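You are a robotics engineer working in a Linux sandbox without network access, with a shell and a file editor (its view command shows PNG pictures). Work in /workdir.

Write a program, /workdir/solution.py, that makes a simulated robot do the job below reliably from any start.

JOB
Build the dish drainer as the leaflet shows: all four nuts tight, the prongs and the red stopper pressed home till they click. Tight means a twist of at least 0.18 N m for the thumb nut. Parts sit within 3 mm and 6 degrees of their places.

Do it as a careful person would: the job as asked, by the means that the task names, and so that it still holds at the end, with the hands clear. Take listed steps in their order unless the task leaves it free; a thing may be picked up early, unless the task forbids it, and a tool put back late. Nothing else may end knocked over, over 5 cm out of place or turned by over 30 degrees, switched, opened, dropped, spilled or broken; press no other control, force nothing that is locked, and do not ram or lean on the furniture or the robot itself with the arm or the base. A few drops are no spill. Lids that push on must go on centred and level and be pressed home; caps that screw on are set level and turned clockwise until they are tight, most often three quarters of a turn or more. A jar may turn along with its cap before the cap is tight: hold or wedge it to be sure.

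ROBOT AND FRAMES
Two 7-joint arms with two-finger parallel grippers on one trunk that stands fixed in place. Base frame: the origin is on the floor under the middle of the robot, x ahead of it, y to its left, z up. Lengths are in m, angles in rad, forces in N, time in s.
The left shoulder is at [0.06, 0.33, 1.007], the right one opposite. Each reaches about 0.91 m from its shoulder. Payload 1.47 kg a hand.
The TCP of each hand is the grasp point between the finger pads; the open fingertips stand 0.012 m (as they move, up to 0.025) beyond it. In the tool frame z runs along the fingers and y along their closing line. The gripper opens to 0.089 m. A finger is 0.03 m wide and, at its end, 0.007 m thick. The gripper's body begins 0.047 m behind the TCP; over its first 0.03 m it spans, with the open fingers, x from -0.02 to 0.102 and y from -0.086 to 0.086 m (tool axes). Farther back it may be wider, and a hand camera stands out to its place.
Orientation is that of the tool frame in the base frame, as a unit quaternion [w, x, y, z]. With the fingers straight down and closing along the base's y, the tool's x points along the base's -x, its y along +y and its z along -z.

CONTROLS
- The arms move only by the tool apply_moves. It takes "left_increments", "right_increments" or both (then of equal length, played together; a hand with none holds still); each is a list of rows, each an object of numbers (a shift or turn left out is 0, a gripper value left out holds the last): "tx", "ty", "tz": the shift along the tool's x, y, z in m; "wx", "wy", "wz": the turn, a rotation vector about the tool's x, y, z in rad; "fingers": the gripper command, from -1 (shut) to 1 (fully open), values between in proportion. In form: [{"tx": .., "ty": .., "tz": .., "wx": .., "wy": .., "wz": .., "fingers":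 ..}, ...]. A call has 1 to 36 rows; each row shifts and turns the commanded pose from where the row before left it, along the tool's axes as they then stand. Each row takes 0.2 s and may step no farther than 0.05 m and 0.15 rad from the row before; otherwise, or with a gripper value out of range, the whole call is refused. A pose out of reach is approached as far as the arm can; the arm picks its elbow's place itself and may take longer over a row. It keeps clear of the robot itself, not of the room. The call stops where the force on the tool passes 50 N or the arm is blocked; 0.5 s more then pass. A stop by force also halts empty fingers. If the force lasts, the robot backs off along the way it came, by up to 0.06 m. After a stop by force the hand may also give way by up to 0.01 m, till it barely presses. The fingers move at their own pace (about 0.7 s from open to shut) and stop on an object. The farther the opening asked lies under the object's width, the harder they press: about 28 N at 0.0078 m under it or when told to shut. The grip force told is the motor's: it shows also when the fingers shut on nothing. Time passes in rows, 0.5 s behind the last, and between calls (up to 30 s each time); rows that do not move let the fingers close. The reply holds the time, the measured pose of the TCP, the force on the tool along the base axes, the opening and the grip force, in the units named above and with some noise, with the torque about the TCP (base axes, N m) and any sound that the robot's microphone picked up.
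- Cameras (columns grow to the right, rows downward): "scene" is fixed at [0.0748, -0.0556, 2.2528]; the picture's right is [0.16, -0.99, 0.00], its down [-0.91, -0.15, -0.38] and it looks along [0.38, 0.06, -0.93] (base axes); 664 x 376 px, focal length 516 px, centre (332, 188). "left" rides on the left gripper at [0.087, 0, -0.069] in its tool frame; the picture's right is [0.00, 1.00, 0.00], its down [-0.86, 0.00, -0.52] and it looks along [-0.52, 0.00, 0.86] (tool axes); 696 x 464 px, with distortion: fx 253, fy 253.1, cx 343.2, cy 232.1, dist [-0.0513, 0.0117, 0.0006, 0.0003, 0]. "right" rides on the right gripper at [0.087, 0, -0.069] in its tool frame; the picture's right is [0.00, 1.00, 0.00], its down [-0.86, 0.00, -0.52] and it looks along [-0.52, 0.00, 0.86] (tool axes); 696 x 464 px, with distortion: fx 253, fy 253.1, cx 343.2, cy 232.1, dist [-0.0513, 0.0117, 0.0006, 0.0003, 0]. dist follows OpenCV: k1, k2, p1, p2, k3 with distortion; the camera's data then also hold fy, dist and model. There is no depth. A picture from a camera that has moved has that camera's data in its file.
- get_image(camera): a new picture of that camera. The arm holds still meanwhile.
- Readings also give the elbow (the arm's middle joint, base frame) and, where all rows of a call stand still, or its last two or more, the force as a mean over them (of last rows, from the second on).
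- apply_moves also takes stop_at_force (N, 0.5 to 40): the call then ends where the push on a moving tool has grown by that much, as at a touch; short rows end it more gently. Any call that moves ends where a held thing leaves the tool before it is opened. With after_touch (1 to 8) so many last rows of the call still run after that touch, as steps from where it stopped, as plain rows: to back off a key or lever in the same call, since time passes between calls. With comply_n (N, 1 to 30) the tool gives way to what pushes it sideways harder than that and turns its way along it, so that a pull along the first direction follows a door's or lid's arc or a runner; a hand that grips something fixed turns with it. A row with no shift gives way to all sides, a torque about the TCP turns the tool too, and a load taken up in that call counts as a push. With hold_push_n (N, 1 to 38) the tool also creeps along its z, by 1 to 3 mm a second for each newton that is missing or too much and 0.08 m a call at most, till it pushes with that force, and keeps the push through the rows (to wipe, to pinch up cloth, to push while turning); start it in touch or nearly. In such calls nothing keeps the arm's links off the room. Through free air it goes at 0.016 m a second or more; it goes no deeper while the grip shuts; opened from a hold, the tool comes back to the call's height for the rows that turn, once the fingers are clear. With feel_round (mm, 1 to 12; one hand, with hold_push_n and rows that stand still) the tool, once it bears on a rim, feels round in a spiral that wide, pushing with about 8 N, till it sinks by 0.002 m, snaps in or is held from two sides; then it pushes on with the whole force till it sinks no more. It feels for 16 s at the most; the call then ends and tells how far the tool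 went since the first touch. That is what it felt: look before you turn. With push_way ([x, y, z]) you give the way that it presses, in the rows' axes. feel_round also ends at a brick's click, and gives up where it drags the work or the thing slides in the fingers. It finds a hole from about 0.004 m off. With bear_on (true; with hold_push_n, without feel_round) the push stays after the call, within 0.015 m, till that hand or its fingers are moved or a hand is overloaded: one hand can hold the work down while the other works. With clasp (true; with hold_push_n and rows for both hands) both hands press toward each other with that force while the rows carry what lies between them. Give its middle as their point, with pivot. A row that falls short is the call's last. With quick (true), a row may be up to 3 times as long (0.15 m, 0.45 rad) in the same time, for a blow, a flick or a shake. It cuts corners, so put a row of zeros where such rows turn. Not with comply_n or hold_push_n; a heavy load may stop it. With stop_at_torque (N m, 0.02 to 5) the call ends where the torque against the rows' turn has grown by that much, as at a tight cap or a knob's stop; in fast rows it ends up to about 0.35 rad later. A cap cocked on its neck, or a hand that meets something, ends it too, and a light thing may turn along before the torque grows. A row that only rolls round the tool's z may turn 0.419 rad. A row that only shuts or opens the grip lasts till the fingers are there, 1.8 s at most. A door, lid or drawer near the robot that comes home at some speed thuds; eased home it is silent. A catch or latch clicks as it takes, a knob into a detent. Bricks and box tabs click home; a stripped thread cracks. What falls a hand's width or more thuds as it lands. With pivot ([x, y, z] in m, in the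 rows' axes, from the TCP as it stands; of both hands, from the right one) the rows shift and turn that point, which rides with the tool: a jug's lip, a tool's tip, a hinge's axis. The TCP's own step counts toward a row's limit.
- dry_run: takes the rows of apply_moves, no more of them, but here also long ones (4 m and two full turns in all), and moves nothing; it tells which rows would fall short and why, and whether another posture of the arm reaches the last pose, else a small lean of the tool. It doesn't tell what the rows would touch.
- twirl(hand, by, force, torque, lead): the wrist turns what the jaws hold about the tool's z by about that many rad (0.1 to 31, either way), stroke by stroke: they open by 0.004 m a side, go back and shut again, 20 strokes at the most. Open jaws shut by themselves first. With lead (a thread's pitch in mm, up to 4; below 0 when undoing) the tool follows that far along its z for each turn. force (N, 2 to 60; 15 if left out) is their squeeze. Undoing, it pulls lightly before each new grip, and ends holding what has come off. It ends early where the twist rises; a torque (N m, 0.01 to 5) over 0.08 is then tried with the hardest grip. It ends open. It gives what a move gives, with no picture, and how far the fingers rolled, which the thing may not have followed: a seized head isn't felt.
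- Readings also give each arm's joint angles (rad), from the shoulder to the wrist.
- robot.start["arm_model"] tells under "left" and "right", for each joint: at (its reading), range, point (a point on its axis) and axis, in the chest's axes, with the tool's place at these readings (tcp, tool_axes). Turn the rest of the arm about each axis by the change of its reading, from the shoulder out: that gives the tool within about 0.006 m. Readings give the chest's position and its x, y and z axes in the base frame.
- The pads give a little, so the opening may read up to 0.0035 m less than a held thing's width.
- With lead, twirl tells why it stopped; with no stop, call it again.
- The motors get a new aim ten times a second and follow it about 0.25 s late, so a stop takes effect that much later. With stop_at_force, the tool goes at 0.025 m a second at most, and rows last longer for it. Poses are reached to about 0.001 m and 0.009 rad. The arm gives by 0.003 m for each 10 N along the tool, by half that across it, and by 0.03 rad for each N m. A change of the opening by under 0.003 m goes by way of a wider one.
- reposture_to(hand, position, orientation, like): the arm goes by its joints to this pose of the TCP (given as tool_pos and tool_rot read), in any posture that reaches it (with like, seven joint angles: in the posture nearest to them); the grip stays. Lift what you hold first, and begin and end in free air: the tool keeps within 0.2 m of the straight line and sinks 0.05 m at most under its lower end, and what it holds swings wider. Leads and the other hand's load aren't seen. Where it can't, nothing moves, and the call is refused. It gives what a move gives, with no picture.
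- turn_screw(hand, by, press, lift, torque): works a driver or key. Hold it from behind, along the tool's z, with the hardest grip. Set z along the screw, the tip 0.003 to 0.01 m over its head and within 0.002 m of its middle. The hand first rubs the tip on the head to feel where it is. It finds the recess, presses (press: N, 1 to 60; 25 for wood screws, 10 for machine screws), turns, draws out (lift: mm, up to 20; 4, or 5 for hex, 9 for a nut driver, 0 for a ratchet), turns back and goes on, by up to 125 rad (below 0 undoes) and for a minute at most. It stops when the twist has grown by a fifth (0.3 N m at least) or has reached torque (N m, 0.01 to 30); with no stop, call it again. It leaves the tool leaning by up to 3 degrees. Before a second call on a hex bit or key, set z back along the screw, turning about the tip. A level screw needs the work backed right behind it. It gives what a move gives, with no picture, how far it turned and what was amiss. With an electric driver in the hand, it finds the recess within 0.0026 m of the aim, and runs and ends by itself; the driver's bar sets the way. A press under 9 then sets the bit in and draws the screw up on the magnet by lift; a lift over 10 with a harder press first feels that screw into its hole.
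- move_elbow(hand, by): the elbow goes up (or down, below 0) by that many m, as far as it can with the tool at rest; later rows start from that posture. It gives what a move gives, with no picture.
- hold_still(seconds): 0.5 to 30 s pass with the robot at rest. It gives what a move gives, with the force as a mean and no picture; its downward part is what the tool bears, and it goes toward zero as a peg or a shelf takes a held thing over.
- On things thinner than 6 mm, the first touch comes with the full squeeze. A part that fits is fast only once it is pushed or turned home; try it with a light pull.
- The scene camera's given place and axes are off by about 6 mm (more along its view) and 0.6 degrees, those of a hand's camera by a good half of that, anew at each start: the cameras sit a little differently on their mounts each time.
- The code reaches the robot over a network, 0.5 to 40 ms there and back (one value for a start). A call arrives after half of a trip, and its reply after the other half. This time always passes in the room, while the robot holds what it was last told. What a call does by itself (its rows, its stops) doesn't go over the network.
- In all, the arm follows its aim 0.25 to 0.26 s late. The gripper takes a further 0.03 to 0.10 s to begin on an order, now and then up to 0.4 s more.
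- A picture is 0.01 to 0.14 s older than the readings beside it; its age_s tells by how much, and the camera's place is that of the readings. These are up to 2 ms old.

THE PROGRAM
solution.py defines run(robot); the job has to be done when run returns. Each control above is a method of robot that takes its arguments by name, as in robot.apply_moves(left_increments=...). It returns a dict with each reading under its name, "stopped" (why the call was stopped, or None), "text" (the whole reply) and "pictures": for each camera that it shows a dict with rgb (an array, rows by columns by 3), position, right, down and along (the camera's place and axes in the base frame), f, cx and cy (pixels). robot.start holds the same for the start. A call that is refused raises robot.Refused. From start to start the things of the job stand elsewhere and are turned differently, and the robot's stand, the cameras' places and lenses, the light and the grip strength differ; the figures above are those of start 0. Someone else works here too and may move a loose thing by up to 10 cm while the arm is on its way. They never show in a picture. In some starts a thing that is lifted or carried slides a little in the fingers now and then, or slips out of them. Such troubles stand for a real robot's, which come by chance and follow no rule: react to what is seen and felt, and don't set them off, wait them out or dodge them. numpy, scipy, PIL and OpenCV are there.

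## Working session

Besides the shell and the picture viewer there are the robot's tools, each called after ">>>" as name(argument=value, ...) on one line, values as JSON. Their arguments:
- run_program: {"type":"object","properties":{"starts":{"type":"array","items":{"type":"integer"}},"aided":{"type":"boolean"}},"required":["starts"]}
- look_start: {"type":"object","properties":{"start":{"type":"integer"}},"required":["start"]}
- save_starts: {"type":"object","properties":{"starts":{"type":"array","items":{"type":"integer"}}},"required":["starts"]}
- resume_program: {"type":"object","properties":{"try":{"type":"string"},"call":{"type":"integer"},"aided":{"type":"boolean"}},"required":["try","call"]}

Start 0 reads:
time: 0.0
left_tool_pos: [0.4392, 0.1455, 1.0296]
left_tool_rot: [0.0, 0.0, 1.0, 0.0]
left_force: [1.3, -0.5, -0.6]
left_wrist_torque: [-0.02, 0.02, 0.02]
left_width: 0.0887
left_finger_force: 0.1
left_joint angles: [0.702, -0.197, -0.227, 2.065, -0.045, 1.269, -2.649]
left_elbow: [0.061, 0.3433, 1.3063]
right_tool_pos: [0.2714, -0.5339, 0.9988]
right_tool_rot: [0.0, 0.0, 1.0, 0.0]
right_force: [-1.0, -0.6, -0.3]
right_wrist_torque: [0.0, -0.02, 0.02]
right_width: 0.0891
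right_finger_force: 0.1
right_joint angles: [-0.845, -0.639, 0.063, 2.51, 0.038, 1.269, 2.335]
right_elbow: [-0.0235, -0.2278, 1.274]
chest position: [0.0001, -0.0001, 1.0071]
chest axes: [[1.0, 0.0004, 0.0], [-0.0004, 1.0, 0.0], [0.0, 0.0, 1.0]]
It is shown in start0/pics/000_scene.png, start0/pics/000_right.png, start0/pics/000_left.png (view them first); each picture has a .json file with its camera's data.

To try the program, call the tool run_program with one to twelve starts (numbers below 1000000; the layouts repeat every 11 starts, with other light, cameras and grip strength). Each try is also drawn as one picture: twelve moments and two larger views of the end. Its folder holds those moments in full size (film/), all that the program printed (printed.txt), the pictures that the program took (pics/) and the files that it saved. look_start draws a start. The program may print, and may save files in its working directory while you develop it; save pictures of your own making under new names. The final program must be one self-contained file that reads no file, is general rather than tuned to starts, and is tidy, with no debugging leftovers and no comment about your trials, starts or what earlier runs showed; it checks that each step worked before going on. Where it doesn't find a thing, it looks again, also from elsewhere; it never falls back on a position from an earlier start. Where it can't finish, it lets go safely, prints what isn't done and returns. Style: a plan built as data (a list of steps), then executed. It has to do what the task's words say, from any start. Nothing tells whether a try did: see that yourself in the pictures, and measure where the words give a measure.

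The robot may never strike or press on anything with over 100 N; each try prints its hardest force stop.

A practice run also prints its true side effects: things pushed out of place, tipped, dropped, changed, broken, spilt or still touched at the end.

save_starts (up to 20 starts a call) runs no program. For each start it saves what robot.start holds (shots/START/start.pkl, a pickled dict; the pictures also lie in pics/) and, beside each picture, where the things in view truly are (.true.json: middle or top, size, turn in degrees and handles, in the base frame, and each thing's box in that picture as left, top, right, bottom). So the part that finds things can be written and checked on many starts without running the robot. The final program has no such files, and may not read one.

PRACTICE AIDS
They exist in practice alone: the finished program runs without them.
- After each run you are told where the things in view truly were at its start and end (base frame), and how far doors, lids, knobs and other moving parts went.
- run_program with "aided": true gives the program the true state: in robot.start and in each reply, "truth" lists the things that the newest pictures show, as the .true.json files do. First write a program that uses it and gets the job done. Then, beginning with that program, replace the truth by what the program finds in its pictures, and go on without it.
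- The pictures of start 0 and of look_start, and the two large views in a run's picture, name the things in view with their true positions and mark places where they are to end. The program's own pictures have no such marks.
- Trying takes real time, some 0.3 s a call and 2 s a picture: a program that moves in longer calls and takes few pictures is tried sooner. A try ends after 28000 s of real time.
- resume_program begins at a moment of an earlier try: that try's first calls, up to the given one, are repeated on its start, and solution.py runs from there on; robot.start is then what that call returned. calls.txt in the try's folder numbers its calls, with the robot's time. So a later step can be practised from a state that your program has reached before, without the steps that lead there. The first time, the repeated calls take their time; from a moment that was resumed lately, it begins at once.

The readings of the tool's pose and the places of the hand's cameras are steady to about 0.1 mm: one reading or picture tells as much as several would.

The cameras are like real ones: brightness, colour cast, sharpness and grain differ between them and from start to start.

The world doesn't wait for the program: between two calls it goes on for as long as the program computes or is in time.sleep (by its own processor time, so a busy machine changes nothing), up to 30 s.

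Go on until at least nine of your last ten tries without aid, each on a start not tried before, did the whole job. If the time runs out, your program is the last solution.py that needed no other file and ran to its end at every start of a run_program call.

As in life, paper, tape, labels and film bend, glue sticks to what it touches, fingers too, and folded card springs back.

```bash
cd /workdir; ls -laR . | head -60; for f in start0/pics/*.json; do echo $f; cat $f; echo; done; nproc; free -g; python3 -c "import cv2, scipy, numpy, sys; print(cv2.__version__, scipy.__version__, numpy.__version__, sys.version)"
```

```text
.:
total 16
drwxr-xr-x  4 agent agent 4096 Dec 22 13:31 .
drwxr-xr-x 22 root  root  4096 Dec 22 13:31 ..
drwxr-xr-x  2 agent agent 4096 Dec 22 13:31 pics
drwxr-xr-x  3 agent agent 4096 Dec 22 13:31 start0

./pics:
total 8
drwxr-xr-x 2 agent agent 4096 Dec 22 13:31 .
drwxr-xr-x 4 agent agent 4096 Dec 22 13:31 ..

./start0:
total 12
drwxr-xr-x 3 agent agent 4096 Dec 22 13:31 .
drwxr-xr-x 4 agent agent 4096 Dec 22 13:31 ..
drwxr-xr-x 2 agent agent 4096 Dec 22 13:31 pics

./start0/pics:
total 1208
drwxr-xr-x 2 agent agent   4096 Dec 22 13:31 .
drwxr-xr-x 3 agent agent   4096 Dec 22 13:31 ..
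-rw-r--r-- 1 agent agent    273 Jan  1  1970 000_left.json
-rw-r--r-- 1 agent agent 431974 Jan  1  1970 000_left.png
-rw-r--r-- 1 agent agent    273 Jan  1  1970 000_right.json
-rw-r--r-- 1 agent agent 393187 Jan  1  1970 000_right.png
-rw-r--r-- 1 agent agent    198 Jan  1  1970 000_scene.json
-rw-r--r-- 1 agent agent 388420 Jan  1  1970 000_scene.png
start0/pics/000_left.json
{"position": [0.3524, 0.1457, 1.0989], "right": [-0.0012, 1.0, 0.0005], "down": [0.8562, 0.0008, 0.5165], "along": [0.5165, 0.0011, -0.8562], "f": 253.0, "cx": 343.2, "cy": 232.1, "fy": 253.1, "dist": [-0.0513, 0.0117, 0.0006, 0.0003, 0], "model": "radial", "age_s": 0.023}
start0/pics/000_right.json
{"position": [0.1846, -0.534, 1.0678], "right": [-0.0007, 1.0, 0.0012], "down": [0.8563, 0.0001, 0.5166], "along": [0.5166, 0.0013, -0.8563], "f": 253.0, "cx": 343.2, "cy": 232.1, "fy": 253.1, "dist": [-0.0513, 0.0117, 0.0006, 0.0003, 0], "model": "radial", "age_s": 0.042}
start0/pics/000_scene.json
{"position": [0.0748, -0.0556, 2.2528], "right": [0.1595, -0.9872, 0.0], "down": [-0.9131, -0.1475, -0.3801], "along": [0.3752, 0.0606, -0.925], "f": 516.5, "cx": 332.0, "cy": 188.0, "age_s": 0.105}
2
               total        used        free      shared  buff/cache   available
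Mem:               3           0           3           0           0           3
Swap:              0           0           0
4.12.0 1.16.1 2.3.5 3.13.15 (main, Aug  5 2026, 12:25:43) [GCC 15.3.0]
```

View /workdir/start0/pics/000_scene.png

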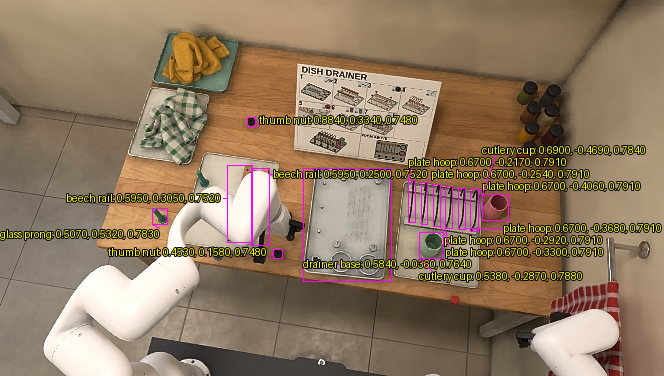

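View /workdir/start0/pics/000_right.png

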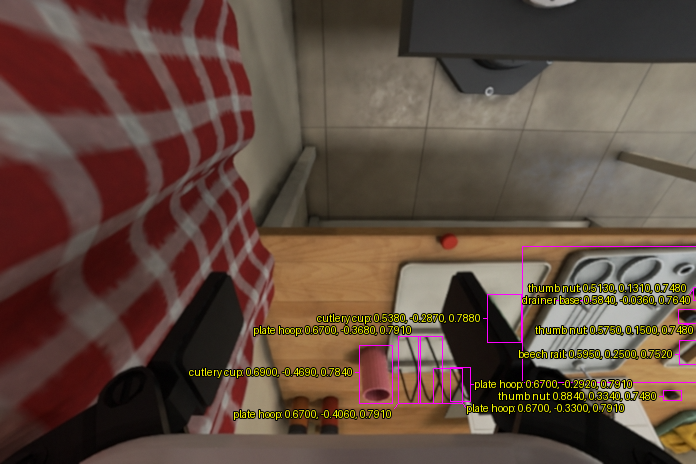

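View /workdir/start0/pics/000_left.png

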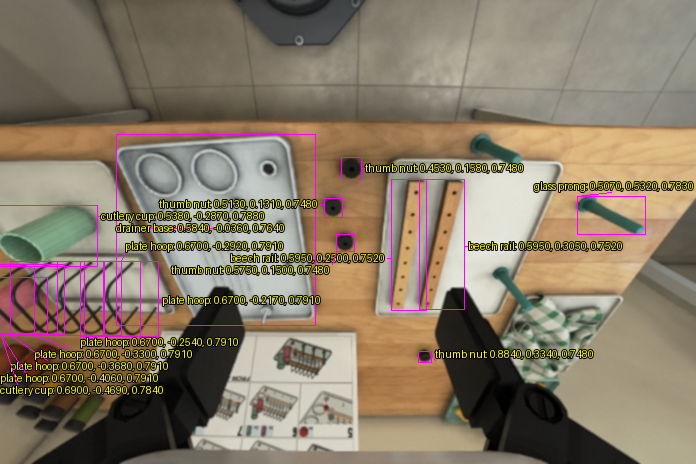

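>>> save_starts(starts=[0,1,2,3,4,5,6,7,8,9,10,11,12,13,14,15,16,17,18,19])

```text
shots/0: start.pkl, pics/000_scene.true.json, pics/000_right.true.json, pics/000_left.true.json
shots/1: start.pkl, pics/000_scene.true.json, pics/000_right.true.json, pics/000_left.true.json
shots/2: start.pkl, pics/000_scene.true.json, pics/000_right.true.json, pics/000_left.true.json
shots/3: start.pkl, pics/000_scene.true.json, pics/000_right.true.json, pics/000_left.true.json
shots/4: start.pkl, pics/000_scene.true.json, pics/000_right.true.json, pics/000_left.true.json
shots/5: start.pkl, pics/000_scene.true.json, pics/000_right.true.json, pics/000_left.true.json
shots/6: start.pkl, pics/000_scene.true.json, pics/000_right.true.json, pics/000_left.true.json
shots/7: start.pkl, pics/000_scene.true.json, pics/000_right.true.json, pics/000_left.true.json
shots/8: start.pkl, pics/000_scene.true.json, pics/000_right.true.json, pics/000_left.true.json
shots/9: start.pkl, pics/000_scene.true.json, pics/000_right.true.json, pics/000_left.true.json
shots/10: start.pkl, pics/000_scene.true.json, pics/000_right.true.json, pics/000_left.true.json
shots/11: start.pkl, pics/000_scene.true.json, pics/000_right.true.json, pics/000_left.true.json
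shots/12: start.pkl, pics/000_scene.true.json, pics/000_right.true.json, pics/000_left.true.json
shots/13: start.pkl, pics/000_scene.true.json, pics/000_right.true.json, pics/000_left.true.json
shots/14: start.pkl, pics/000_scene.true.json, pics/000_right.true.json, pics/000_left.true.json
shots/15: start.pkl, pics/000_scene.true.json, pics/000_right.true.json, pics/000_left.true.json
shots/16: start.pkl, pics/000_scene.true.json, pics/000_right.true.json, pics/000_left.true.json
shots/17: start.pkl, pics/000_scene.true.json, pics/000_right.true.json, pics/000_left.true.json
shots/18: start.pkl, pics/000_scene.true.json, pics/000_right.true.json, pics/000_left.true.json
shots/19: start.pkl, pics/000_scene.true.json, pics/000_right.true.json, pics/000_left.true.json
```

>>> look_start(start=1)

```text
time: 0.0
left_tool_pos: [0.4729, 0.1303, 1.0436]
left_tool_rot: [0.0, -0.001, 1.0, 0.0]
left_force: [-1.1, -0.5, -0.2]
left_wrist_torque: [-0.03, -0.01, 0.0]
left_width: 0.0889
left_finger_force: 0.1
left_joint angles: [0.501, -0.07, -0.049, 1.899, -0.003, 1.312, -2.688]
left_elbow: [0.0917, 0.3196, 1.3052]
right_tool_pos: [0.2471, -0.5564, 1.0763]
right_tool_rot: [0.0, 0.0, 1.0, 0.0]
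right_force: [0.0, 0.3, -1.3]
right_wrist_torque: [0.03, 0.0, 0.02]
right_width: 0.0885
right_finger_force: 0.0
right_joint angles: [-0.745, -0.634, -0.094, 2.285, -0.056, 1.489, 2.325]
right_elbow: [-0.0395, -0.2461, 1.2758]
chest position: [-0.0, 0.0001, 1.007]
chest axes: [[1.0, 0.0004, 0.0], [-0.0004, 1.0, 0.0], [0.0, 0.0, 1.0]]
pictures: runs/002_start1/pics/000_scene.png, runs/002_start1/pics/000_right.png, runs/002_start1/pics/000_left.png
```

```bash
cd /workdir; ls shots/0 shots/0/pics; cat shots/0/pics/000_scene.true.json; echo; cat shots/0/pics/000_left.true.json; python3 -c "
import pickle
d=pickle.load(open('shots/0/start.pkl','rb'))
for k,v in d.items():
    if k=='pictures':
        for c,p in v.items(): print(c,{a:(b if a!='rgb' else b.shape) for a,b in p.items()})
    else: print(k,v)
"
```

```text
shots/0:
pics
start.pkl

shots/0/pics:
000_left.json
000_left.png
000_left.true.json
000_right.json
000_right.png
000_right.true.json
000_scene.json
000_scene.png
000_scene.true.json
{"time_s": 0.0, "things": [{"name": "drainer base", "centre": [0.584, -0.036, 0.764], "size": [0.34, 0.24, 0.049], "yaw": -177.0, "tilt": 0, "foot_top_z": [0.74, 0.789], "box": [303, 168, 391, 281]}, {"name": "beech rail", "centre": [0.595, 0.25, 0.752], "size": [0.25, 0.022, 0.016], "yaw": 0.0, "tilt": 0, "foot_top_z": [0.744, 0.76], "box": [251, 168, 269, 245]}, {"name": "beech rail", "centre": [0.595, 0.305, 0.752], "size": [0.25, 0.022, 0.016], "yaw": 0.0, "tilt": 0, "foot_top_z": [0.744, 0.76], "box": [227, 165, 252, 242]}, {"name": "plate hoop", "centre": [0.67, -0.217, 0.791], "size": [0.005, 0.117, 0.088], "yaw": -90.0, "tilt": 4, "foot_top_z": [0.747, 0.835], "box": [408, 180, 415, 222]}, {"name": "plate hoop", "centre": [0.67, -0.254, 0.791], "size": [0.005, 0.117, 0.088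], "yaw": -90.0, "tilt": 4, "foot_top_z": [0.747, 0.835], "box": [421, 182, 427, 224]}, {"name": "plate hoop", "centre": [0.67, -0.292, 0.791], "size": [0.005, 0.117, 0.088], "yaw": -90.0, "tilt": 4, "foot_top_z": [0.747, 0.835], "box": [433, 184, 440, 226]}, {"name": "plate hoop", "centre": [0.67, -0.33, 0.791], "size": [0.005, 0.117, 0.088], "yaw": -90.0, "tilt": 4, "foot_top_z": [0.747, 0.835], "box": [445, 186, 452, 228]}, {"name": "plate hoop", "centre": [0.67, -0.368, 0.791], "size": [0.005, 0.117, 0.088], "yaw": -90.0, "tilt": 5, "foot_top_z": [0.747, 0.835], "box": [458, 188, 465, 229]}, {"name": "plate hoop", "centre": [0.67, -0.406, 0.791], "size": [0.005, 0.117, 0.088], "yaw": -90.0, "tilt": 5, "foot_top_z": [0.747, 0.835], "box": [470, 189, 478, 231]}, {"name": "cutlery cup", "centre": [0.538, -0.287, 0.788], "size": [0.054, 0.054, 0.088], "yaw": -19.0, "tilt": 0, "foot_top_z": [0.744, 0.832], "box": [419, 232, 443, 258]}, {"name": "cutlery cup", "centre": [0.69, -0.469, 0.784], "size": [0.054, 0.054, 0.088], "yaw": 4.0, "tilt": 0, "foot_top_z": [0.74, 0.828], "box": [482, 194, 508, 220]}, {"name": "thumb nut", "centre": [0.575, 0.15, 0.748], "size": [0.027, 0.027, 0.016], "yaw": -174.0, "tilt": 0, "foot_top_z": [0.74, 0.756]}, {"name": "thumb nut", "centre": [0.884, 0.334, 0.748], "size": [0.027, 0.027, 0.016], "yaw": 58.0, "tilt": 0, "foot_top_z": [0.74, 0.756], "box": [247, 117, 255, 126]}, {"name": "thumb nut", "centre": [0.513, 0.131, 0.748], "size": [0.027, 0.027, 0.016], "yaw": -117.0, "tilt": 0, "foot_top_z": [0.74, 0.756]}, {"name": "thumb nut", "centre": [0.453, 0.158, 0.748], "size": [0.027, 0.027, 0.016], "yaw": 57.0, "tilt": 0, "foot_top_z": [0.74, 0.756], "box": [273, 249, 282, 258]}, {"name": "glass prong", "centre": [0.507, 0.532, 0.783], "size":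 [0.028, 0.028, 0.087], "yaw": 154.0, "tilt": 0, "foot_top_z": [0.74, 0.827], "box": [152, 208, 167, 224]}]}
{"time_s": 0.0, "things": [{"name": "drainer base", "centre": [0.584, -0.036, 0.764], "size": [0.34, 0.24, 0.049], "yaw": -177.0, "tilt": 0, "foot_top_z": [0.74, 0.789], "box": [116, 134, 315, 325]}, {"name": "beech rail", "centre": [0.595, 0.25, 0.752], "size": [0.25, 0.022, 0.016], "yaw": 0.0, "tilt": 0, "foot_top_z": [0.744, 0.76], "box": [391, 179, 426, 310]}, {"name": "beech rail", "centre": [0.595, 0.305, 0.752], "size": [0.25, 0.022, 0.016], "yaw": 0.0, "tilt": 0, "foot_top_z": [0.744, 0.76], "box": [419, 179, 464, 309]}, {"name": "plate hoop", "centre": [0.67, -0.217, 0.791], "size": [0.005, 0.117, 0.088], "yaw": -90.0, "tilt": 4, "foot_top_z": [0.747, 0.835], "box": [104, 261, 158, 336]}, {"name": "plate hoop", "centre": [0.67, -0.254, 0.791], "size": [0.005, 0.117, 0.088], "yaw": -90.0, "tilt": 4, "foot_top_z": [0.747, 0.835], "box": [80, 261, 140, 336]}, {"name": "plate hoop", "centre": [0.67, -0.292, 0.791], "size": [0.005, 0.117, 0.088], "yaw": -90.0, "tilt": 4, "foot_top_z": [0.747, 0.835], "box": [57, 261, 121, 335]}, {"name": "plate hoop", "centre": [0.67, -0.33, 0.791], "size": [0.005, 0.117, 0.088], "yaw": -90.0, "tilt": 4, "foot_top_z": [0.747, 0.835], "box": [34, 261, 103, 335]}, {"name": "plate hoop", "centre": [0.67, -0.368, 0.791], "size": [0.005, 0.117, 0.088], "yaw": -90.0, "tilt": 5, "foot_top_z": [0.747, 0.835], "box": [10, 261, 84, 335]}, {"name": "plate hoop", "centre": [0.67, -0.406, 0.791], "size": [0.005, 0.117, 0.088], "yaw": -90.0, "tilt": 5, "foot_top_z": [0.747, 0.835], "box": [-13, 264, 64, 334]}, {"name": "cutlery cup", "centre": [0.538, -0.287, 0.788], "size": [0.054, 0.054, 0.088], "yaw": -19.0, "tilt": 0, "foot_top_z": [0.744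, 0.832], "box": [-3, 205, 97, 266]}, {"name": "cutlery cup", "centre": [0.69, -0.469, 0.784], "size": [0.054, 0.054, 0.088], "yaw": 4.0, "tilt": 0, "foot_top_z": [0.74, 0.828], "box": [-13, 277, 47, 333]}, {"name": "thumb nut", "centre": [0.575, 0.15, 0.748], "size": [0.027, 0.027, 0.016], "yaw": -174.0, "tilt": 0, "foot_top_z": [0.74, 0.756], "box": [336, 234, 354, 251]}, {"name": "thumb nut", "centre": [0.884, 0.334, 0.748], "size": [0.027, 0.027, 0.016], "yaw": 58.0, "tilt": 0, "foot_top_z": [0.74, 0.756], "box": [418, 351, 431, 362]}, {"name": "thumb nut", "centre": [0.513, 0.131, 0.748], "size": [0.027, 0.027, 0.016], "yaw": -117.0, "tilt": 0, "foot_top_z": [0.74, 0.756], "box": [324, 198, 342, 217]}, {"name": "thumb nut", "centre": [0.453, 0.158, 0.748], "size": [0.027, 0.027, 0.016], "yaw": 57.0, "tilt": 0, "foot_top_z": [0.74, 0.756], "box": [341, 157, 361, 179]}, {"name": "glass prong", "centre": [0.507, 0.532, 0.783], "size": [0.028, 0.028, 0.087], "yaw": 154.0, "tilt": 0, "foot_top_z": [0.74, 0.827], "box": [577, 196, 645, 234]}]}stopped None
text time: 0.0
left_tool_pos: [0.4392, 0.1455, 1.0296]
left_tool_rot: [0.0, 0.0, 1.0, 0.0]
left_force: [1.3, -0.5, -0.6]
left_wrist_torque: [-0.02, 0.02, 0.02]
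left_width: 0.0887
left_finger_force: 0.1
left_joint angles: [0.702, -0.197, -0.227, 2.065, -0.045, 1.269, -2.649]
left_elbow: [0.061, 0.3433, 1.3063]
right_tool_pos: [0.2714, -0.5339, 0.9988]
right_tool_rot: [0.0, 0.0, 1.0, 0.0]
right_force: [-1.0, -0.6, -0.3]
right_wrist_torque: [0.0, -0.02, 0.02]
right_width: 0.0891
right_finger_force: 0.1
right_joint angles: [-0.845, -0.639, 0.063, 2.51, 0.038, 1.269, 2.335]
right_elbow: [-0.0235, -0.2278, 1.274]
chest position: [0.0001, -0.0001, 1.0071]
chest axes: [[1.0, 0.0004, 0.0], [-0.0004, 1.0, 0.0], [0.0, 0.0, 1.0]]
time 0.0
left_tool_pos [0.4392, 0.1455, 1.0296]
left_tool_rot [0.0, 0.0, 1.0, 0.0]
left_force [1.3, -0.5, -0.6]
left_wrist_torque [-0.02, 0.02, 0.02]
left_width 0.0887
left_finger_force 0.1
left_joint angles [0.702, -0.197, -0.227, 2.065, -0.045, 1.269, -2.649]
left_elbow [0.061, 0.3433, 1.3063]
right_tool_pos [0.2714, -0.5339, 0.9988]
right_tool_rot [0.0, 0.0, 1.0, 0.0]
right_force [-1.0, -0.6, -0.3]
right_wrist_torque [0.0, -0.02, 0.02]
right_width 0.0891
right_finger_force 0.1
right_joint angles [-0.845, -0.639, 0.063, 2.51, 0.038, 1.269, 2.335]
right_elbow [-0.0235, -0.2278, 1.274]
chest position [0.0001, -0.0001, 1.0071]
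chest axes [[1.0, 0.0004, 0.0], [-0.0004, 1.0, 0.0], [0.0, 0.0, 1.0]]
scene {'position': array([ 0.0748, -0.0556,  2.2528]), 'right': array([ 0.1595, -0.9872,  0.    ]), 'down': array([-0.9131, -0.1475, -0.3801]), 'along': array([ 0.3752,  0.0606, -0.925 ]), 'f': 516.5, 'cx': 332.0, 'cy': 188.0, 'age_s': 0.105, 'rgb': (376, 664, 3)}
right {'position': array([ 0.1846, -0.534 ,  1.0678]), 'right': array([-7.0e-04,  1.0e+00,  1.2e-03]), 'down': array([8.563e-01, 1.000e-04, 5.166e-01]), 'along': array([ 0.5166,  0.0013, -0.8563]), 'f': 253.0, 'cx': 343.2, 'cy': 232.1, 'fy': 253.1, 'dist': array([-0.0513,  0.0117,  0.0006,  0.0003,  0.    ]), 'model': 'radial', 'age_s': 0.042, 'rgb': (464, 696, 3)}
left {'position': array([0.3524, 0.1457, 1.0989]), 'right': array([-1.2e-03,  1.0e+00,  5.0e-04]), 'down': array([8.562e-01, 8.000e-04, 5.165e-01]), 'along': array([ 0.5165,  0.0011, -0.8562]), 'f': 253.0, 'cx': 343.2, 'cy': 232.1, 'fy': 253.1, 'dist': array([-0.0513,  0.0117,  0.0006,  0.0003,  0.    ]), 'model': 'radial', 'age_s': 0.023, 'rgb': (464, 696, 3)}
arm_model {'left': {'at': [0.70127, -0.19652, -0.22689, 2.06438, -0.0459, 1.2692, -2.64889], 'range': [[-3.05433, 3.05433], [-2.02458, 2.05949], [-3.05433, 3.05433], [-0.05236, 3.15905], [-3.05433, 3.05433], [-1.65806, 3.10669], [-3.05433, 3.05433]], 'point': [[0.06, 0.33, 0.0], [0.06, 0.33, 0.0], [0.0163, 0.3669, 0.2874], [0.0623, 0.3436, 0.2973], [0.3724, 0.1812, 0.2695], [0.3724, 0.1812, 0.2695], [0.4394, 0.1453, 0.1725]], 'axis': [[0.0, 0.0, -1.0], [0.6452, 0.764, 0.0], [0.1491, -0.126, -0.9808], [0.4602, 0.8868, -0.0439], [-0.8414, 0.4514, 0.2971], [0.4727, 0.8812, 0.0], [0.0, 0.0, 1.0]], 'slides': [False, False, False, False, False, False, False], 'tcp': [0.4394, 0.1453, 0.0227], 'tool_axes': [[-1.0, -0.0003, 0.0], [-0.0003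, 1.0, 0.0], [0.0, 0.0, -1.0]]}, 'right': {'at': [-0.84509, -0.63844, 0.06266, 2.51048, 0.03892, 1.26938, 2.33508], 'range': [[-3.05433, 3.05433], [-2.02458, 2.05949], [-3.05433, 3.05433], [-0.05236, 3.15905], [-3.05433, 3.05433], [-1.65806, 3.10669], [-3.05433, 3.05433]], 'point': [[0.06, -0.33, 0.0], [0.06, -0.33, 0.0], [-0.0559, -0.1994, 0.2353], [-0.0255, -0.2287, 0.2665], [0.2189, -0.4793, 0.2386], [0.2189, -0.4793, 0.2386], [0.2715, -0.5341, 0.1415]], 'axis': [[0.0, 0.0, 1.0], [0.748, 0.6637, 0.0], [-0.3955, 0.4457, 0.8031], [0.7132, 0.6999, -0.0373], [0.6607, -0.6891, -0.2975], [0.7218, 0.6921, -0.0001], [-0.0005, 0.0004, -1.0]], 'slides': [False, False, False, False, False, False, False], 'tcp': [0.2714, -0.534, -0.0083], 'tool_axes': [[-1.0, 0.0, 0.0005], [0.0, 1.0, 0.0004], [-0.0005, 0.0004, -1.0]]}}
```

View /workdir/runs/002_start1/pics/000_scene.png

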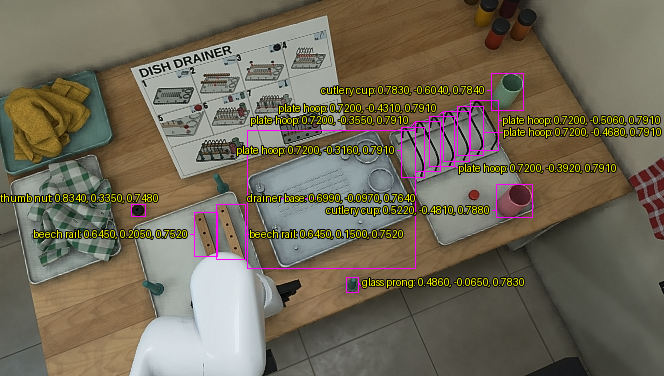

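```bash
cd /workdir; mkdir -p tmp; python3 -c "
import cv2, numpy as np
ims=[cv2.imread(f'shots/{i}/pics/000_scene.png') for i in range(12)]
for i,m in enumerate(ims): cv2.putText(m,str(i),(5,25),0,1,(0,255,255),2)
cv2.imwrite('tmp/m1.png',np.vstack([np.hstack(ims[i:i+2]) for i in (0,2,4)]))
cv2.imwrite('tmp/m2.png',np.vstack([np.hstack(ims[i:i+2]) for i in (6,8,10)]))
"
python3 - <<'E'
import json,pickle
for i in range(13):
    d=pickle.load(open(f'/workdir/shots/{i}/start.pkl','rb'))
    print('==',i,d['left_tool_pos'],d['right_tool_pos'],d['chest position'],d['pictures']['scene']['position'],d['pictures']['scene']['f'],d['pictures']['left']['f'],d['pictures']['left']['dist'])
    seen=set()
    for c in ('scene','left','right'):
        for t in json.load(open(f'/workdir/shots/{i}/pics/000_{c}.true.json'))['things']:
            seen.add((t['name'],tuple(t['centre']),t['yaw'],t['tilt'],tuple(t['size'])))
    for s in sorted(seen):
        if s[0]=='plate hoop' and i>1: 
            print(s[1],s[2],end=' ')
        else: print(s)
E
```

```text
== 0 [0.4392, 0.1455, 1.0296] [0.2714, -0.5339, 0.9988] [0.0001, -0.0001, 1.0071] [ 0.0748 -0.0556  2.2528] 516.5 253.0 [-0.0513  0.0117  0.0006  0.0003  0.    ]
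('beech rail', (0.595, 0.25, 0.752), 0.0, 0, (0.25, 0.022, 0.016))
('beech rail', (0.595, 0.305, 0.752), 0.0, 0, (0.25, 0.022, 0.016))
('cutlery cup', (0.538, -0.287, 0.788), -19.0, 0, (0.054, 0.054, 0.088))
('cutlery cup', (0.69, -0.469, 0.784), 4.0, 0, (0.054, 0.054, 0.088))
('drainer base', (0.584, -0.036, 0.764), -177.0, 0, (0.34, 0.24, 0.049))
('glass prong', (0.507, 0.532, 0.783), 154.0, 0, (0.028, 0.028, 0.087))
('plate hoop', (0.67, -0.406, 0.791), -90.0, 5, (0.005, 0.117, 0.088))
('plate hoop', (0.67, -0.368, 0.791), -90.0, 5, (0.005, 0.117, 0.088))
('plate hoop', (0.67, -0.33, 0.791), -90.0, 4, (0.005, 0.117, 0.088))
('plate hoop', (0.67, -0.292, 0.791), -90.0, 4, (0.005, 0.117, 0.088))
('plate hoop', (0.67, -0.254, 0.791), -90.0, 4, (0.005, 0.117, 0.088))
('plate hoop', (0.67, -0.217, 0.791), -90.0, 4, (0.005, 0.117, 0.088))
('thumb nut', (0.453, 0.158, 0.748), 57.0, 0, (0.027, 0.027, 0.016))
('thumb nut', (0.513, 0.131, 0.748), -117.0, 0, (0.027, 0.027, 0.016))
('thumb nut', (0.575, 0.15, 0.748), -174.0, 0, (0.027, 0.027, 0.016))
('thumb nut', (0.884, 0.334, 0.748), 58.0, 0, (0.027, 0.027, 0.016))
== 1 [0.4729, 0.1303, 1.0436] [0.2471, -0.5564, 1.0763] [-0.0, 0.0001, 1.007] [0.3443 0.0468 1.9234] 516.5 253.0 [-0.0513  0.0117  0.0006  0.0003  0.    ]
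('beech rail', (0.645, 0.15, 0.752), 0.0, 0, (0.25, 0.022, 0.016))
('beech rail', (0.645, 0.205, 0.752), 0.0, 0, (0.25, 0.022, 0.016))
('cutlery cup', (0.522, -0.481, 0.788), 103.0, 0, (0.054, 0.054, 0.088))
('cutlery cup', (0.783, -0.604, 0.784), -87.0, 0, (0.054, 0.054, 0.088))
('drainer base', (0.699, -0.097, 0.764), -89.0, 0, (0.34, 0.24, 0.049))
('glass prong', (0.486, -0.065, 0.783), 179.0, 0, (0.028, 0.028, 0.087))
('plate hoop', (0.72, -0.506, 0.791), -90.0, 5, (0.005, 0.117, 0.088))
('plate hoop', (0.72, -0.468, 0.791), -90.0, 5, (0.005, 0.117, 0.088))
('plate hoop', (0.72, -0.431, 0.791), -90.0, 4, (0.005, 0.117, 0.088))
('plate hoop', (0.72, -0.392, 0.791), -90.0, 4, (0.005, 0.117, 0.088))
('plate hoop', (0.72, -0.355, 0.791), -90.0, 4, (0.005, 0.117, 0.088))
('plate hoop', (0.72, -0.316, 0.791), -90.0, 5, (0.005, 0.117, 0.088))
('thumb nut', (0.504, 0.397, 0.748), 154.0, 0, (0.027, 0.027, 0.016))
('thumb nut', (0.521, 0.283, 0.752), -70.0, 0, (0.027, 0.027, 0.016))
('thumb nut', (0.574, 0.268, 0.752), -95.0, 0, (0.027, 0.027, 0.016))
('thumb nut', (0.834, 0.335, 0.748), -48.0, 0, (0.027, 0.027, 0.016))
== 2 [0.419, 0.2776, 1.0376] [0.2967, -0.5039, 1.1764] [0.0, -0.0002, 1.007] [-0.1157  0.7226  2.0281] 500.2 253.0 [-0.0513  0.0117  0.0006  0.0003  0.    ]
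('beech rail', (0.545, 0.3, 0.752), 0.0, 0, (0.25, 0.022, 0.016))
('beech rail', (0.545, 0.355, 0.752), 0.0, 0, (0.25, 0.022, 0.016))
('cutlery cup', (0.544, -0.461, 0.784), -151.0, 0, (0.054, 0.054, 0.088))
('cutlery cup', (0.854, -0.268, 0.784), -172.0, 0, (0.054, 0.054, 0.088))
('drainer base', (0.535, 0.057, 0.764), -93.0, 0, (0.34, 0.24, 0.049))
('glass prong', (0.369, 0.266, 0.783), 130.0, 0, (0.028, 0.028, 0.087))
(0.62, -0.356, 0.791) -90.0 (0.62, -0.318, 0.791) -90.0 (0.62, -0.281, 0.791) -90.0 (0.62, -0.243, 0.791) -90.0 (0.62, -0.205, 0.791) -90.0 (0.62, -0.166, 0.791) -90.0 ('thumb nut', (0.467, 0.468, 0.752), 51.0, 0, (0.027, 0.027, 0.016))
('thumb nut', (0.518, 0.491, 0.752), 72.0, 0, (0.027, 0.027, 0.016))
('thumb nut', (0.738, 0.289, 0.748), -149.0, 0, (0.027, 0.027, 0.016))
('thumb nut', (0.804, 0.437, 0.748), -145.0, 0, (0.027, 0.027, 0.016))
== 3 [0.3624, 0.1484, 1.088] [0.4171, -0.2005, 1.0207] [-0.0001, 0.0001, 1.0068] [0.2542 0.1518 1.8745] 426.7 253.0 [-0.0513  0.0117  0.0006  0.0003  0.    ]
('beech rail', (0.495, 0.2, 0.752), 0.0, 0, (0.25, 0.022, 0.016))
('beech rail', (0.495, 0.255, 0.752), 0.0, 0, (0.25, 0.022, 0.016))
('cutlery cup', (0.475, -0.344, 0.788), 178.0, 0, (0.054, 0.054, 0.088))
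('cutlery cup', (0.548, -0.562, 0.784), 170.0, 0, (0.054, 0.054, 0.088))
('drainer base', (0.484, -0.002, 0.764), 6.0, 0, (0.34, 0.24, 0.049))
('glass prong', (0.628, 0.3, 0.787), 91.0, 0, (0.028, 0.028, 0.087))
(0.581, -0.45, 0.791) -93.0 (0.583, -0.412, 0.791) -93.0 (0.585, -0.374, 0.791) -93.0 (0.586, -0.336, 0.791) -93.0 (0.588, -0.298, 0.791) -93.0 (0.59, -0.26, 0.791) -93.0 ('thumb nut', (0.367, 0.312, 0.752), 84.0, 0, (0.027, 0.027, 0.016))
('thumb nut', (0.501, 0.385, 0.752), -142.0, 0, (0.027, 0.027, 0.016))
('thumb nut', (0.525, 0.473, 0.748), 13.0, 0, (0.027, 0.027, 0.016))
('thumb nut', (0.663, 0.397, 0.748), 151.0, 0, (0.027, 0.027, 0.016))
== 4 [0.3988, 0.2346, 1.0765] [0.4452, -0.1264, 1.0008] [0.0002, 0.0001, 1.0072] [0.4151 0.2921 1.8866] 318.0 253.0 [-0.0513  0.0117  0.0006  0.0003  0.    ]
('beech rail', (0.645, 0.25, 0.752), 0.0, 0, (0.25, 0.022, 0.016))
('beech rail', (0.645, 0.305, 0.752), 0.0, 0, (0.25, 0.022, 0.016))
('cutlery cup', (0.504, -0.112, 0.784), -4.0, 0, (0.054, 0.054, 0.088))
('cutlery cup', (0.612, -0.27, 0.788), 148.0, 0, (0.054, 0.054, 0.088))
('drainer base', (0.682, 0.02, 0.764), -90.0, 0, (0.34, 0.24, 0.049))
('glass prong', (0.462, 0.383, 0.783), -117.0, 0, (0.028, 0.028, 0.087))
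(0.72, -0.407, 0.791) -90.0 (0.72, -0.369, 0.791) -90.0 (0.72, -0.331, 0.791) -90.0 (0.72, -0.293, 0.791) -90.0 (0.72, -0.255, 0.791) -90.0 (0.72, -0.217, 0.791) -90.0 ('thumb nut', (0.469, 0.266, 0.748), 145.0, 0, (0.027, 0.027, 0.016))
('thumb nut', (0.56, 0.375, 0.752), -53.0, 0, (0.027, 0.027, 0.016))
('thumb nut', (0.655, 0.378, 0.752), 90.0, 0, (0.027, 0.027, 0.016))
('thumb nut', (0.673, 0.433, 0.752), -29.0, 0, (0.027, 0.027, 0.016))
== 5 [0.4178, 0.1994, 1.0528] [0.445, -0.1271, 1.0539] [-0.0, -0.0, 1.0069] [0.3177 0.8166 1.5614] 321.3 253.0 [-0.0513  0.0117  0.0006  0.0003  0.    ]
('beech rail', (0.545, 0.3, 0.752), 0.0, 0, (0.25, 0.022, 0.016))
('beech rail', (0.545, 0.355, 0.752), 0.0, 0, (0.25, 0.022, 0.016))
('cutlery cup', (0.388, 0.136, 0.784), 90.0, 0, (0.054, 0.054, 0.088))
('cutlery cup', (0.589, -0.459, 0.784), 168.0, 0, (0.054, 0.054, 0.088))
('drainer base', (0.562, 0.059, 0.764), -87.0, 0, (0.34, 0.24, 0.049))
('glass prong', (0.474, 0.586, 0.783), 65.0, 0, (0.028, 0.028, 0.087))
(0.62, -0.356, 0.791) -90.0 (0.62, -0.318, 0.791) -90.0 (0.62, -0.281, 0.791) -90.0 (0.62, -0.243, 0.791) -90.0 (0.62, -0.205, 0.791) -90.0 (0.62, -0.166, 0.791) -90.0 ('thumb nut', (0.527, 0.591, 0.748), 121.0, 0, (0.027, 0.027, 0.016))
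('thumb nut', (0.629, 0.454, 0.752), -36.0, 0, (0.027, 0.027, 0.016))
('thumb nut', (0.664, 0.403, 0.752), 151.0, 0, (0.027, 0.027, 0.016))
('thumb nut', (0.769, 0.349, 0.748), 48.0, 0, (0.027, 0.027, 0.016))
== 6 [0.4133, 0.2085, 1.086] [0.2715, -0.5338, 1.0354] [0.0, -0.0001, 1.007] [ 0.3324 -0.0475  1.9303] 482.2 253.0 [-0.0513  0.0117  0.0006  0.0003  0.    ]
('beech rail', (0.595, 0.2, 0.752), 0.0, 0, (0.25, 0.022, 0.016))
('beech rail', (0.595, 0.255, 0.752), 0.0, 0, (0.25, 0.022, 0.016))
('cutlery cup', (0.447, -0.128, 0.784), 4.0, 0, (0.054, 0.054, 0.088))
('cutlery cup', (0.554, -0.279, 0.788), 8.0, 0, (0.054, 0.054, 0.088))
('drainer base', (0.635, -0.038, 0.764), -87.0, 0, (0.34, 0.24, 0.049))
('glass prong', (0.628, 0.321, 0.787), -178.0, 0, (0.028, 0.028, 0.087))
(0.67, -0.456, 0.791) -90.0 (0.67, -0.418, 0.791) -90.0 (0.67, -0.381, 0.791) -90.0 (0.67, -0.343, 0.791) -90.0 (0.67, -0.304, 0.791) -90.0 (0.67, -0.266, 0.791) -90.0 ('thumb nut', (0.478, 0.337, 0.752), 110.0, 0, (0.027, 0.027, 0.016))
('thumb nut', (0.491, 0.388, 0.752), 115.0, 0, (0.027, 0.027, 0.016))
('thumb nut', (0.64, 0.463, 0.748), 127.0, 0, (0.027, 0.027, 0.016))
('thumb nut', (0.808, 0.345, 0.748), 177.0, 0, (0.027, 0.027, 0.016))
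== 7 [0.4314, 0.3147, 1.0012] [0.3866, -0.0616, 1.0863] [-0.0, 0.0002, 1.007] [-0.0502 -0.0177  2.2188] 516.5 253.0 [-0.0513  0.0117  0.0006  0.0003  0.    ]
('beech rail', (0.395, 0.3, 0.752), 0.0, 0, (0.25, 0.022, 0.016))
('beech rail', (0.395, 0.355, 0.752), 0.0, 0, (0.25, 0.022, 0.016))
('cutlery cup', (0.352, -0.269, 0.788), -169.0, 0, (0.054, 0.054, 0.088))
('cutlery cup', (0.529, -0.443, 0.784), 177.0, 0, (0.054, 0.054, 0.088))
('drainer base', (0.448, 0.062, 0.764), -89.0, 0, (0.34, 0.24, 0.049))
('glass prong', (0.219, 0.353, 0.783), -17.0, 0, (0.028, 0.028, 0.087))
(0.47, -0.356, 0.791) -90.0 (0.47, -0.318, 0.791) -90.0 (0.47, -0.281, 0.791) -90.0 (0.47, -0.243, 0.791) -90.0 (0.47, -0.205, 0.791) -90.0 (0.47, -0.166, 0.791) -90.0 ('thumb nut', (0.21, 0.205, 0.748), -88.0, 0, (0.027, 0.027, 0.016))
('thumb nut', (0.265, 0.582, 0.748), -57.0, 0, (0.027, 0.027, 0.016))
('thumb nut', (0.363, 0.413, 0.752), -44.0, 0, (0.027, 0.027, 0.016))
('thumb nut', (0.675, 0.434, 0.748), 108.0, 0, (0.027, 0.027, 0.016))
== 8 [0.3881, 0.252, 1.0882] [0.4543, -0.0889, 1.0043] [0.0003, 0.0003, 1.0068] [ 0.2996 -0.0691  1.8946] 466.0 253.0 [-0.0513  0.0117  0.0006  0.0003  0.    ]
('beech rail', (0.545, 0.3, 0.752), 0.0, 0, (0.25, 0.022, 0.016))
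('beech rail', (0.545, 0.355, 0.752), 0.0, 0, (0.25, 0.022, 0.016))
('cutlery cup', (0.398, 0.049, 0.784), -14.0, 0, (0.054, 0.054, 0.088))
('cutlery cup', (0.584, -0.438, 0.784), -67.0, 0, (0.054, 0.054, 0.088))
('drainer base', (0.593, 0.051, 0.764), -89.0, 0, (0.34, 0.24, 0.049))
('glass prong', (0.569, 0.485, 0.787), -4.0, 0, (0.028, 0.028, 0.087))
(0.62, -0.356, 0.791) -90.0 (0.62, -0.318, 0.791) -90.0 (0.62, -0.281, 0.791) -90.0 (0.62, -0.243, 0.791) -90.0 (0.62, -0.205, 0.791) -90.0 (0.62, -0.166, 0.791) -90.0 ('thumb nut', (0.375, 0.33, 0.748), 71.0, 0, (0.027, 0.027, 0.016))
('thumb nut', (0.417, 0.161, 0.748), -75.0, 0, (0.027, 0.027, 0.016))
('thumb nut', (0.504, 0.445, 0.752), -54.0, 0, (0.027, 0.027, 0.016))
('thumb nut', (0.596, 0.576, 0.748), 51.0, 0, (0.027, 0.027, 0.016))
== 9 [0.4098, 0.2152, 1.0782] [0.276, -0.529, 1.1842] [-0.0001, 0.0002, 1.0069] [9.0000e-04 1.0185e+00 1.8775e+00] 516.5 253.0 [-0.0513  0.0117  0.0006  0.0003  0.    ]
('beech rail', (0.645, 0.3, 0.752), 0.0, 0, (0.25, 0.022, 0.016))
('beech rail', (0.645, 0.355, 0.752), 0.0, 0, (0.25, 0.022, 0.016))
('cutlery cup', (0.491, -0.004, 0.784), 14.0, 0, (0.054, 0.054, 0.088))
('cutlery cup', (0.605, -0.222, 0.788), -50.0, 0, (0.054, 0.054, 0.088))
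('drainer base', (0.678, 0.055, 0.764), -87.0, 0, (0.34, 0.24, 0.049))
('glass prong', (0.517, 0.569, 0.783), -74.0, 0, (0.028, 0.028, 0.087))
(0.722, -0.371, 0.791) -91.0 (0.722, -0.333, 0.791) -91.0 (0.723, -0.295, 0.791) -91.0 (0.723, -0.257, 0.791) -91.0 (0.723, -0.219, 0.791) -91.0 (0.724, -0.181, 0.791) -91.0 ('thumb nut', (0.459, 0.421, 0.748), -38.0, 0, (0.027, 0.027, 0.016))
('thumb nut', (0.497, 0.114, 0.748), -5.0, 0, (0.027, 0.027, 0.016))
('thumb nut', (0.501, 0.215, 0.748), 97.0, 0, (0.027, 0.027, 0.016))
('thumb nut', (0.675, 0.438, 0.752), -81.0, 0, (0.027, 0.027, 0.016))
== 10 [0.4135, 0.2078, 1.08] [0.4457, -0.1251, 1.0034] [0.0, -0.0001, 1.007] [ 0.2048 -0.0107  2.2222] 516.5 253.0 [-0.0513  0.0117  0.0006  0.0003  0.    ]
('beech rail', (0.415, 0.308, 0.748), 93.0, 0, (0.25, 0.022, 0.016))
('beech rail', (0.583, 0.298, 0.752), -176.0, 0, (0.25, 0.022, 0.016))
('cutlery cup', (0.442, -0.021, 0.784), -18.0, 0, (0.054, 0.054, 0.088))
('cutlery cup', (0.538, -0.488, 0.784), 143.0, 0, (0.054, 0.054, 0.088))
('drainer base', (0.647, 0.001, 0.764), -89.0, 0, (0.34, 0.24, 0.049))
('glass prong', (0.84, 0.324, 0.783), 119.0, 0, (0.028, 0.028, 0.087))
(0.67, -0.407, 0.791) -90.0 (0.67, -0.369, 0.791) -90.0 (0.67, -0.331, 0.791) -90.0 (0.67, -0.293, 0.791) -90.0 (0.67, -0.255, 0.791) -90.0 (0.67, -0.217, 0.791) -90.0 ('thumb nut', (0.471, 0.245, 0.752), 149.0, 0, (0.027, 0.027, 0.016))
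('thumb nut', (0.626, 0.511, 0.748), -16.0, 0, (0.027, 0.027, 0.016))
('thumb nut', (0.678, 0.427, 0.752), -60.0, 0, (0.027, 0.027, 0.016))
('thumb nut', (0.679, 0.376, 0.752), 65.0, 0, (0.027, 0.027, 0.016))
== 11 [0.625, 0.2258, 0.9865] [0.4355, -0.1569, 1.0636] [-0.0001, -0.0, 1.0069] [0.1052 0.8369 1.1788] 463.1 253.0 [-0.0513  0.0117  0.0006  0.0003  0.    ]
('beech rail', (0.595, 0.25, 0.752), 0.0, 0, (0.25, 0.022, 0.016))
('beech rail', (0.595, 0.305, 0.752), 0.0, 0, (0.25, 0.022, 0.016))
('cutlery cup', (0.538, -0.287, 0.788), -19.0, 0, (0.054, 0.054, 0.088))
('cutlery cup', (0.69, -0.469, 0.784), 4.0, 0, (0.054, 0.054, 0.088))
('drainer base', (0.584, -0.036, 0.764), -177.0, 0, (0.34, 0.24, 0.049))
('glass prong', (0.507, 0.532, 0.783), 154.0, 0, (0.028, 0.028, 0.087))
(0.67, -0.406, 0.791) -90.0 (0.67, -0.368, 0.791) -90.0 (0.67, -0.33, 0.791) -90.0 (0.67, -0.292, 0.791) -90.0 (0.67, -0.254, 0.791) -90.0 (0.67, -0.217, 0.791) -90.0 ('thumb nut', (0.453, 0.158, 0.748), 57.0, 0, (0.027, 0.027, 0.016))
('thumb nut', (0.513, 0.131, 0.748), -117.0, 0, (0.027, 0.027, 0.016))
('thumb nut', (0.575, 0.15, 0.748), -174.0, 0, (0.027, 0.027, 0.016))
('thumb nut', (0.884, 0.334, 0.748), 58.0, 0, (0.027, 0.027, 0.016))
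== 12 [0.4406, 0.1416, 1.0038] [0.3152, -0.6386, 1.037] [-0.0002, 0.0003, 1.007] [0.3651 0.1069 1.9247] 430.2 253.0 [-0.0513  0.0117  0.0006  0.0003  0.    ]
('beech rail', (0.645, 0.15, 0.752), 0.0, 0, (0.25, 0.022, 0.016))
('beech rail', (0.645, 0.205, 0.752), 0.0, 0, (0.25, 0.022, 0.016))
('cutlery cup', (0.522, -0.481, 0.788), 103.0, 0, (0.054, 0.054, 0.088))
('cutlery cup', (0.783, -0.604, 0.784), -87.0, 0, (0.054, 0.054, 0.088))
('drainer base', (0.699, -0.097, 0.764), -89.0, 0, (0.34, 0.24, 0.049))
('glass prong', (0.486, -0.065, 0.783), 179.0, 0, (0.028, 0.028, 0.087))
(0.72, -0.506, 0.791) -90.0 (0.72, -0.468, 0.791) -90.0 (0.72, -0.431, 0.791) -90.0 (0.72, -0.392, 0.791) -90.0 (0.72, -0.355, 0.791) -90.0 (0.72, -0.316, 0.791) -90.0 ('thumb nut', (0.504, 0.397, 0.748), 154.0, 0, (0.027, 0.027, 0.016))
('thumb nut', (0.521, 0.283, 0.752), -70.0, 0, (0.027, 0.027, 0.016))
('thumb nut', (0.574, 0.268, 0.752), -95.0, 0, (0.027, 0.027, 0.016))
('thumb nut', (0.834, 0.335, 0.748), -48.0, 0, (0.027, 0.027, 0.016))
```

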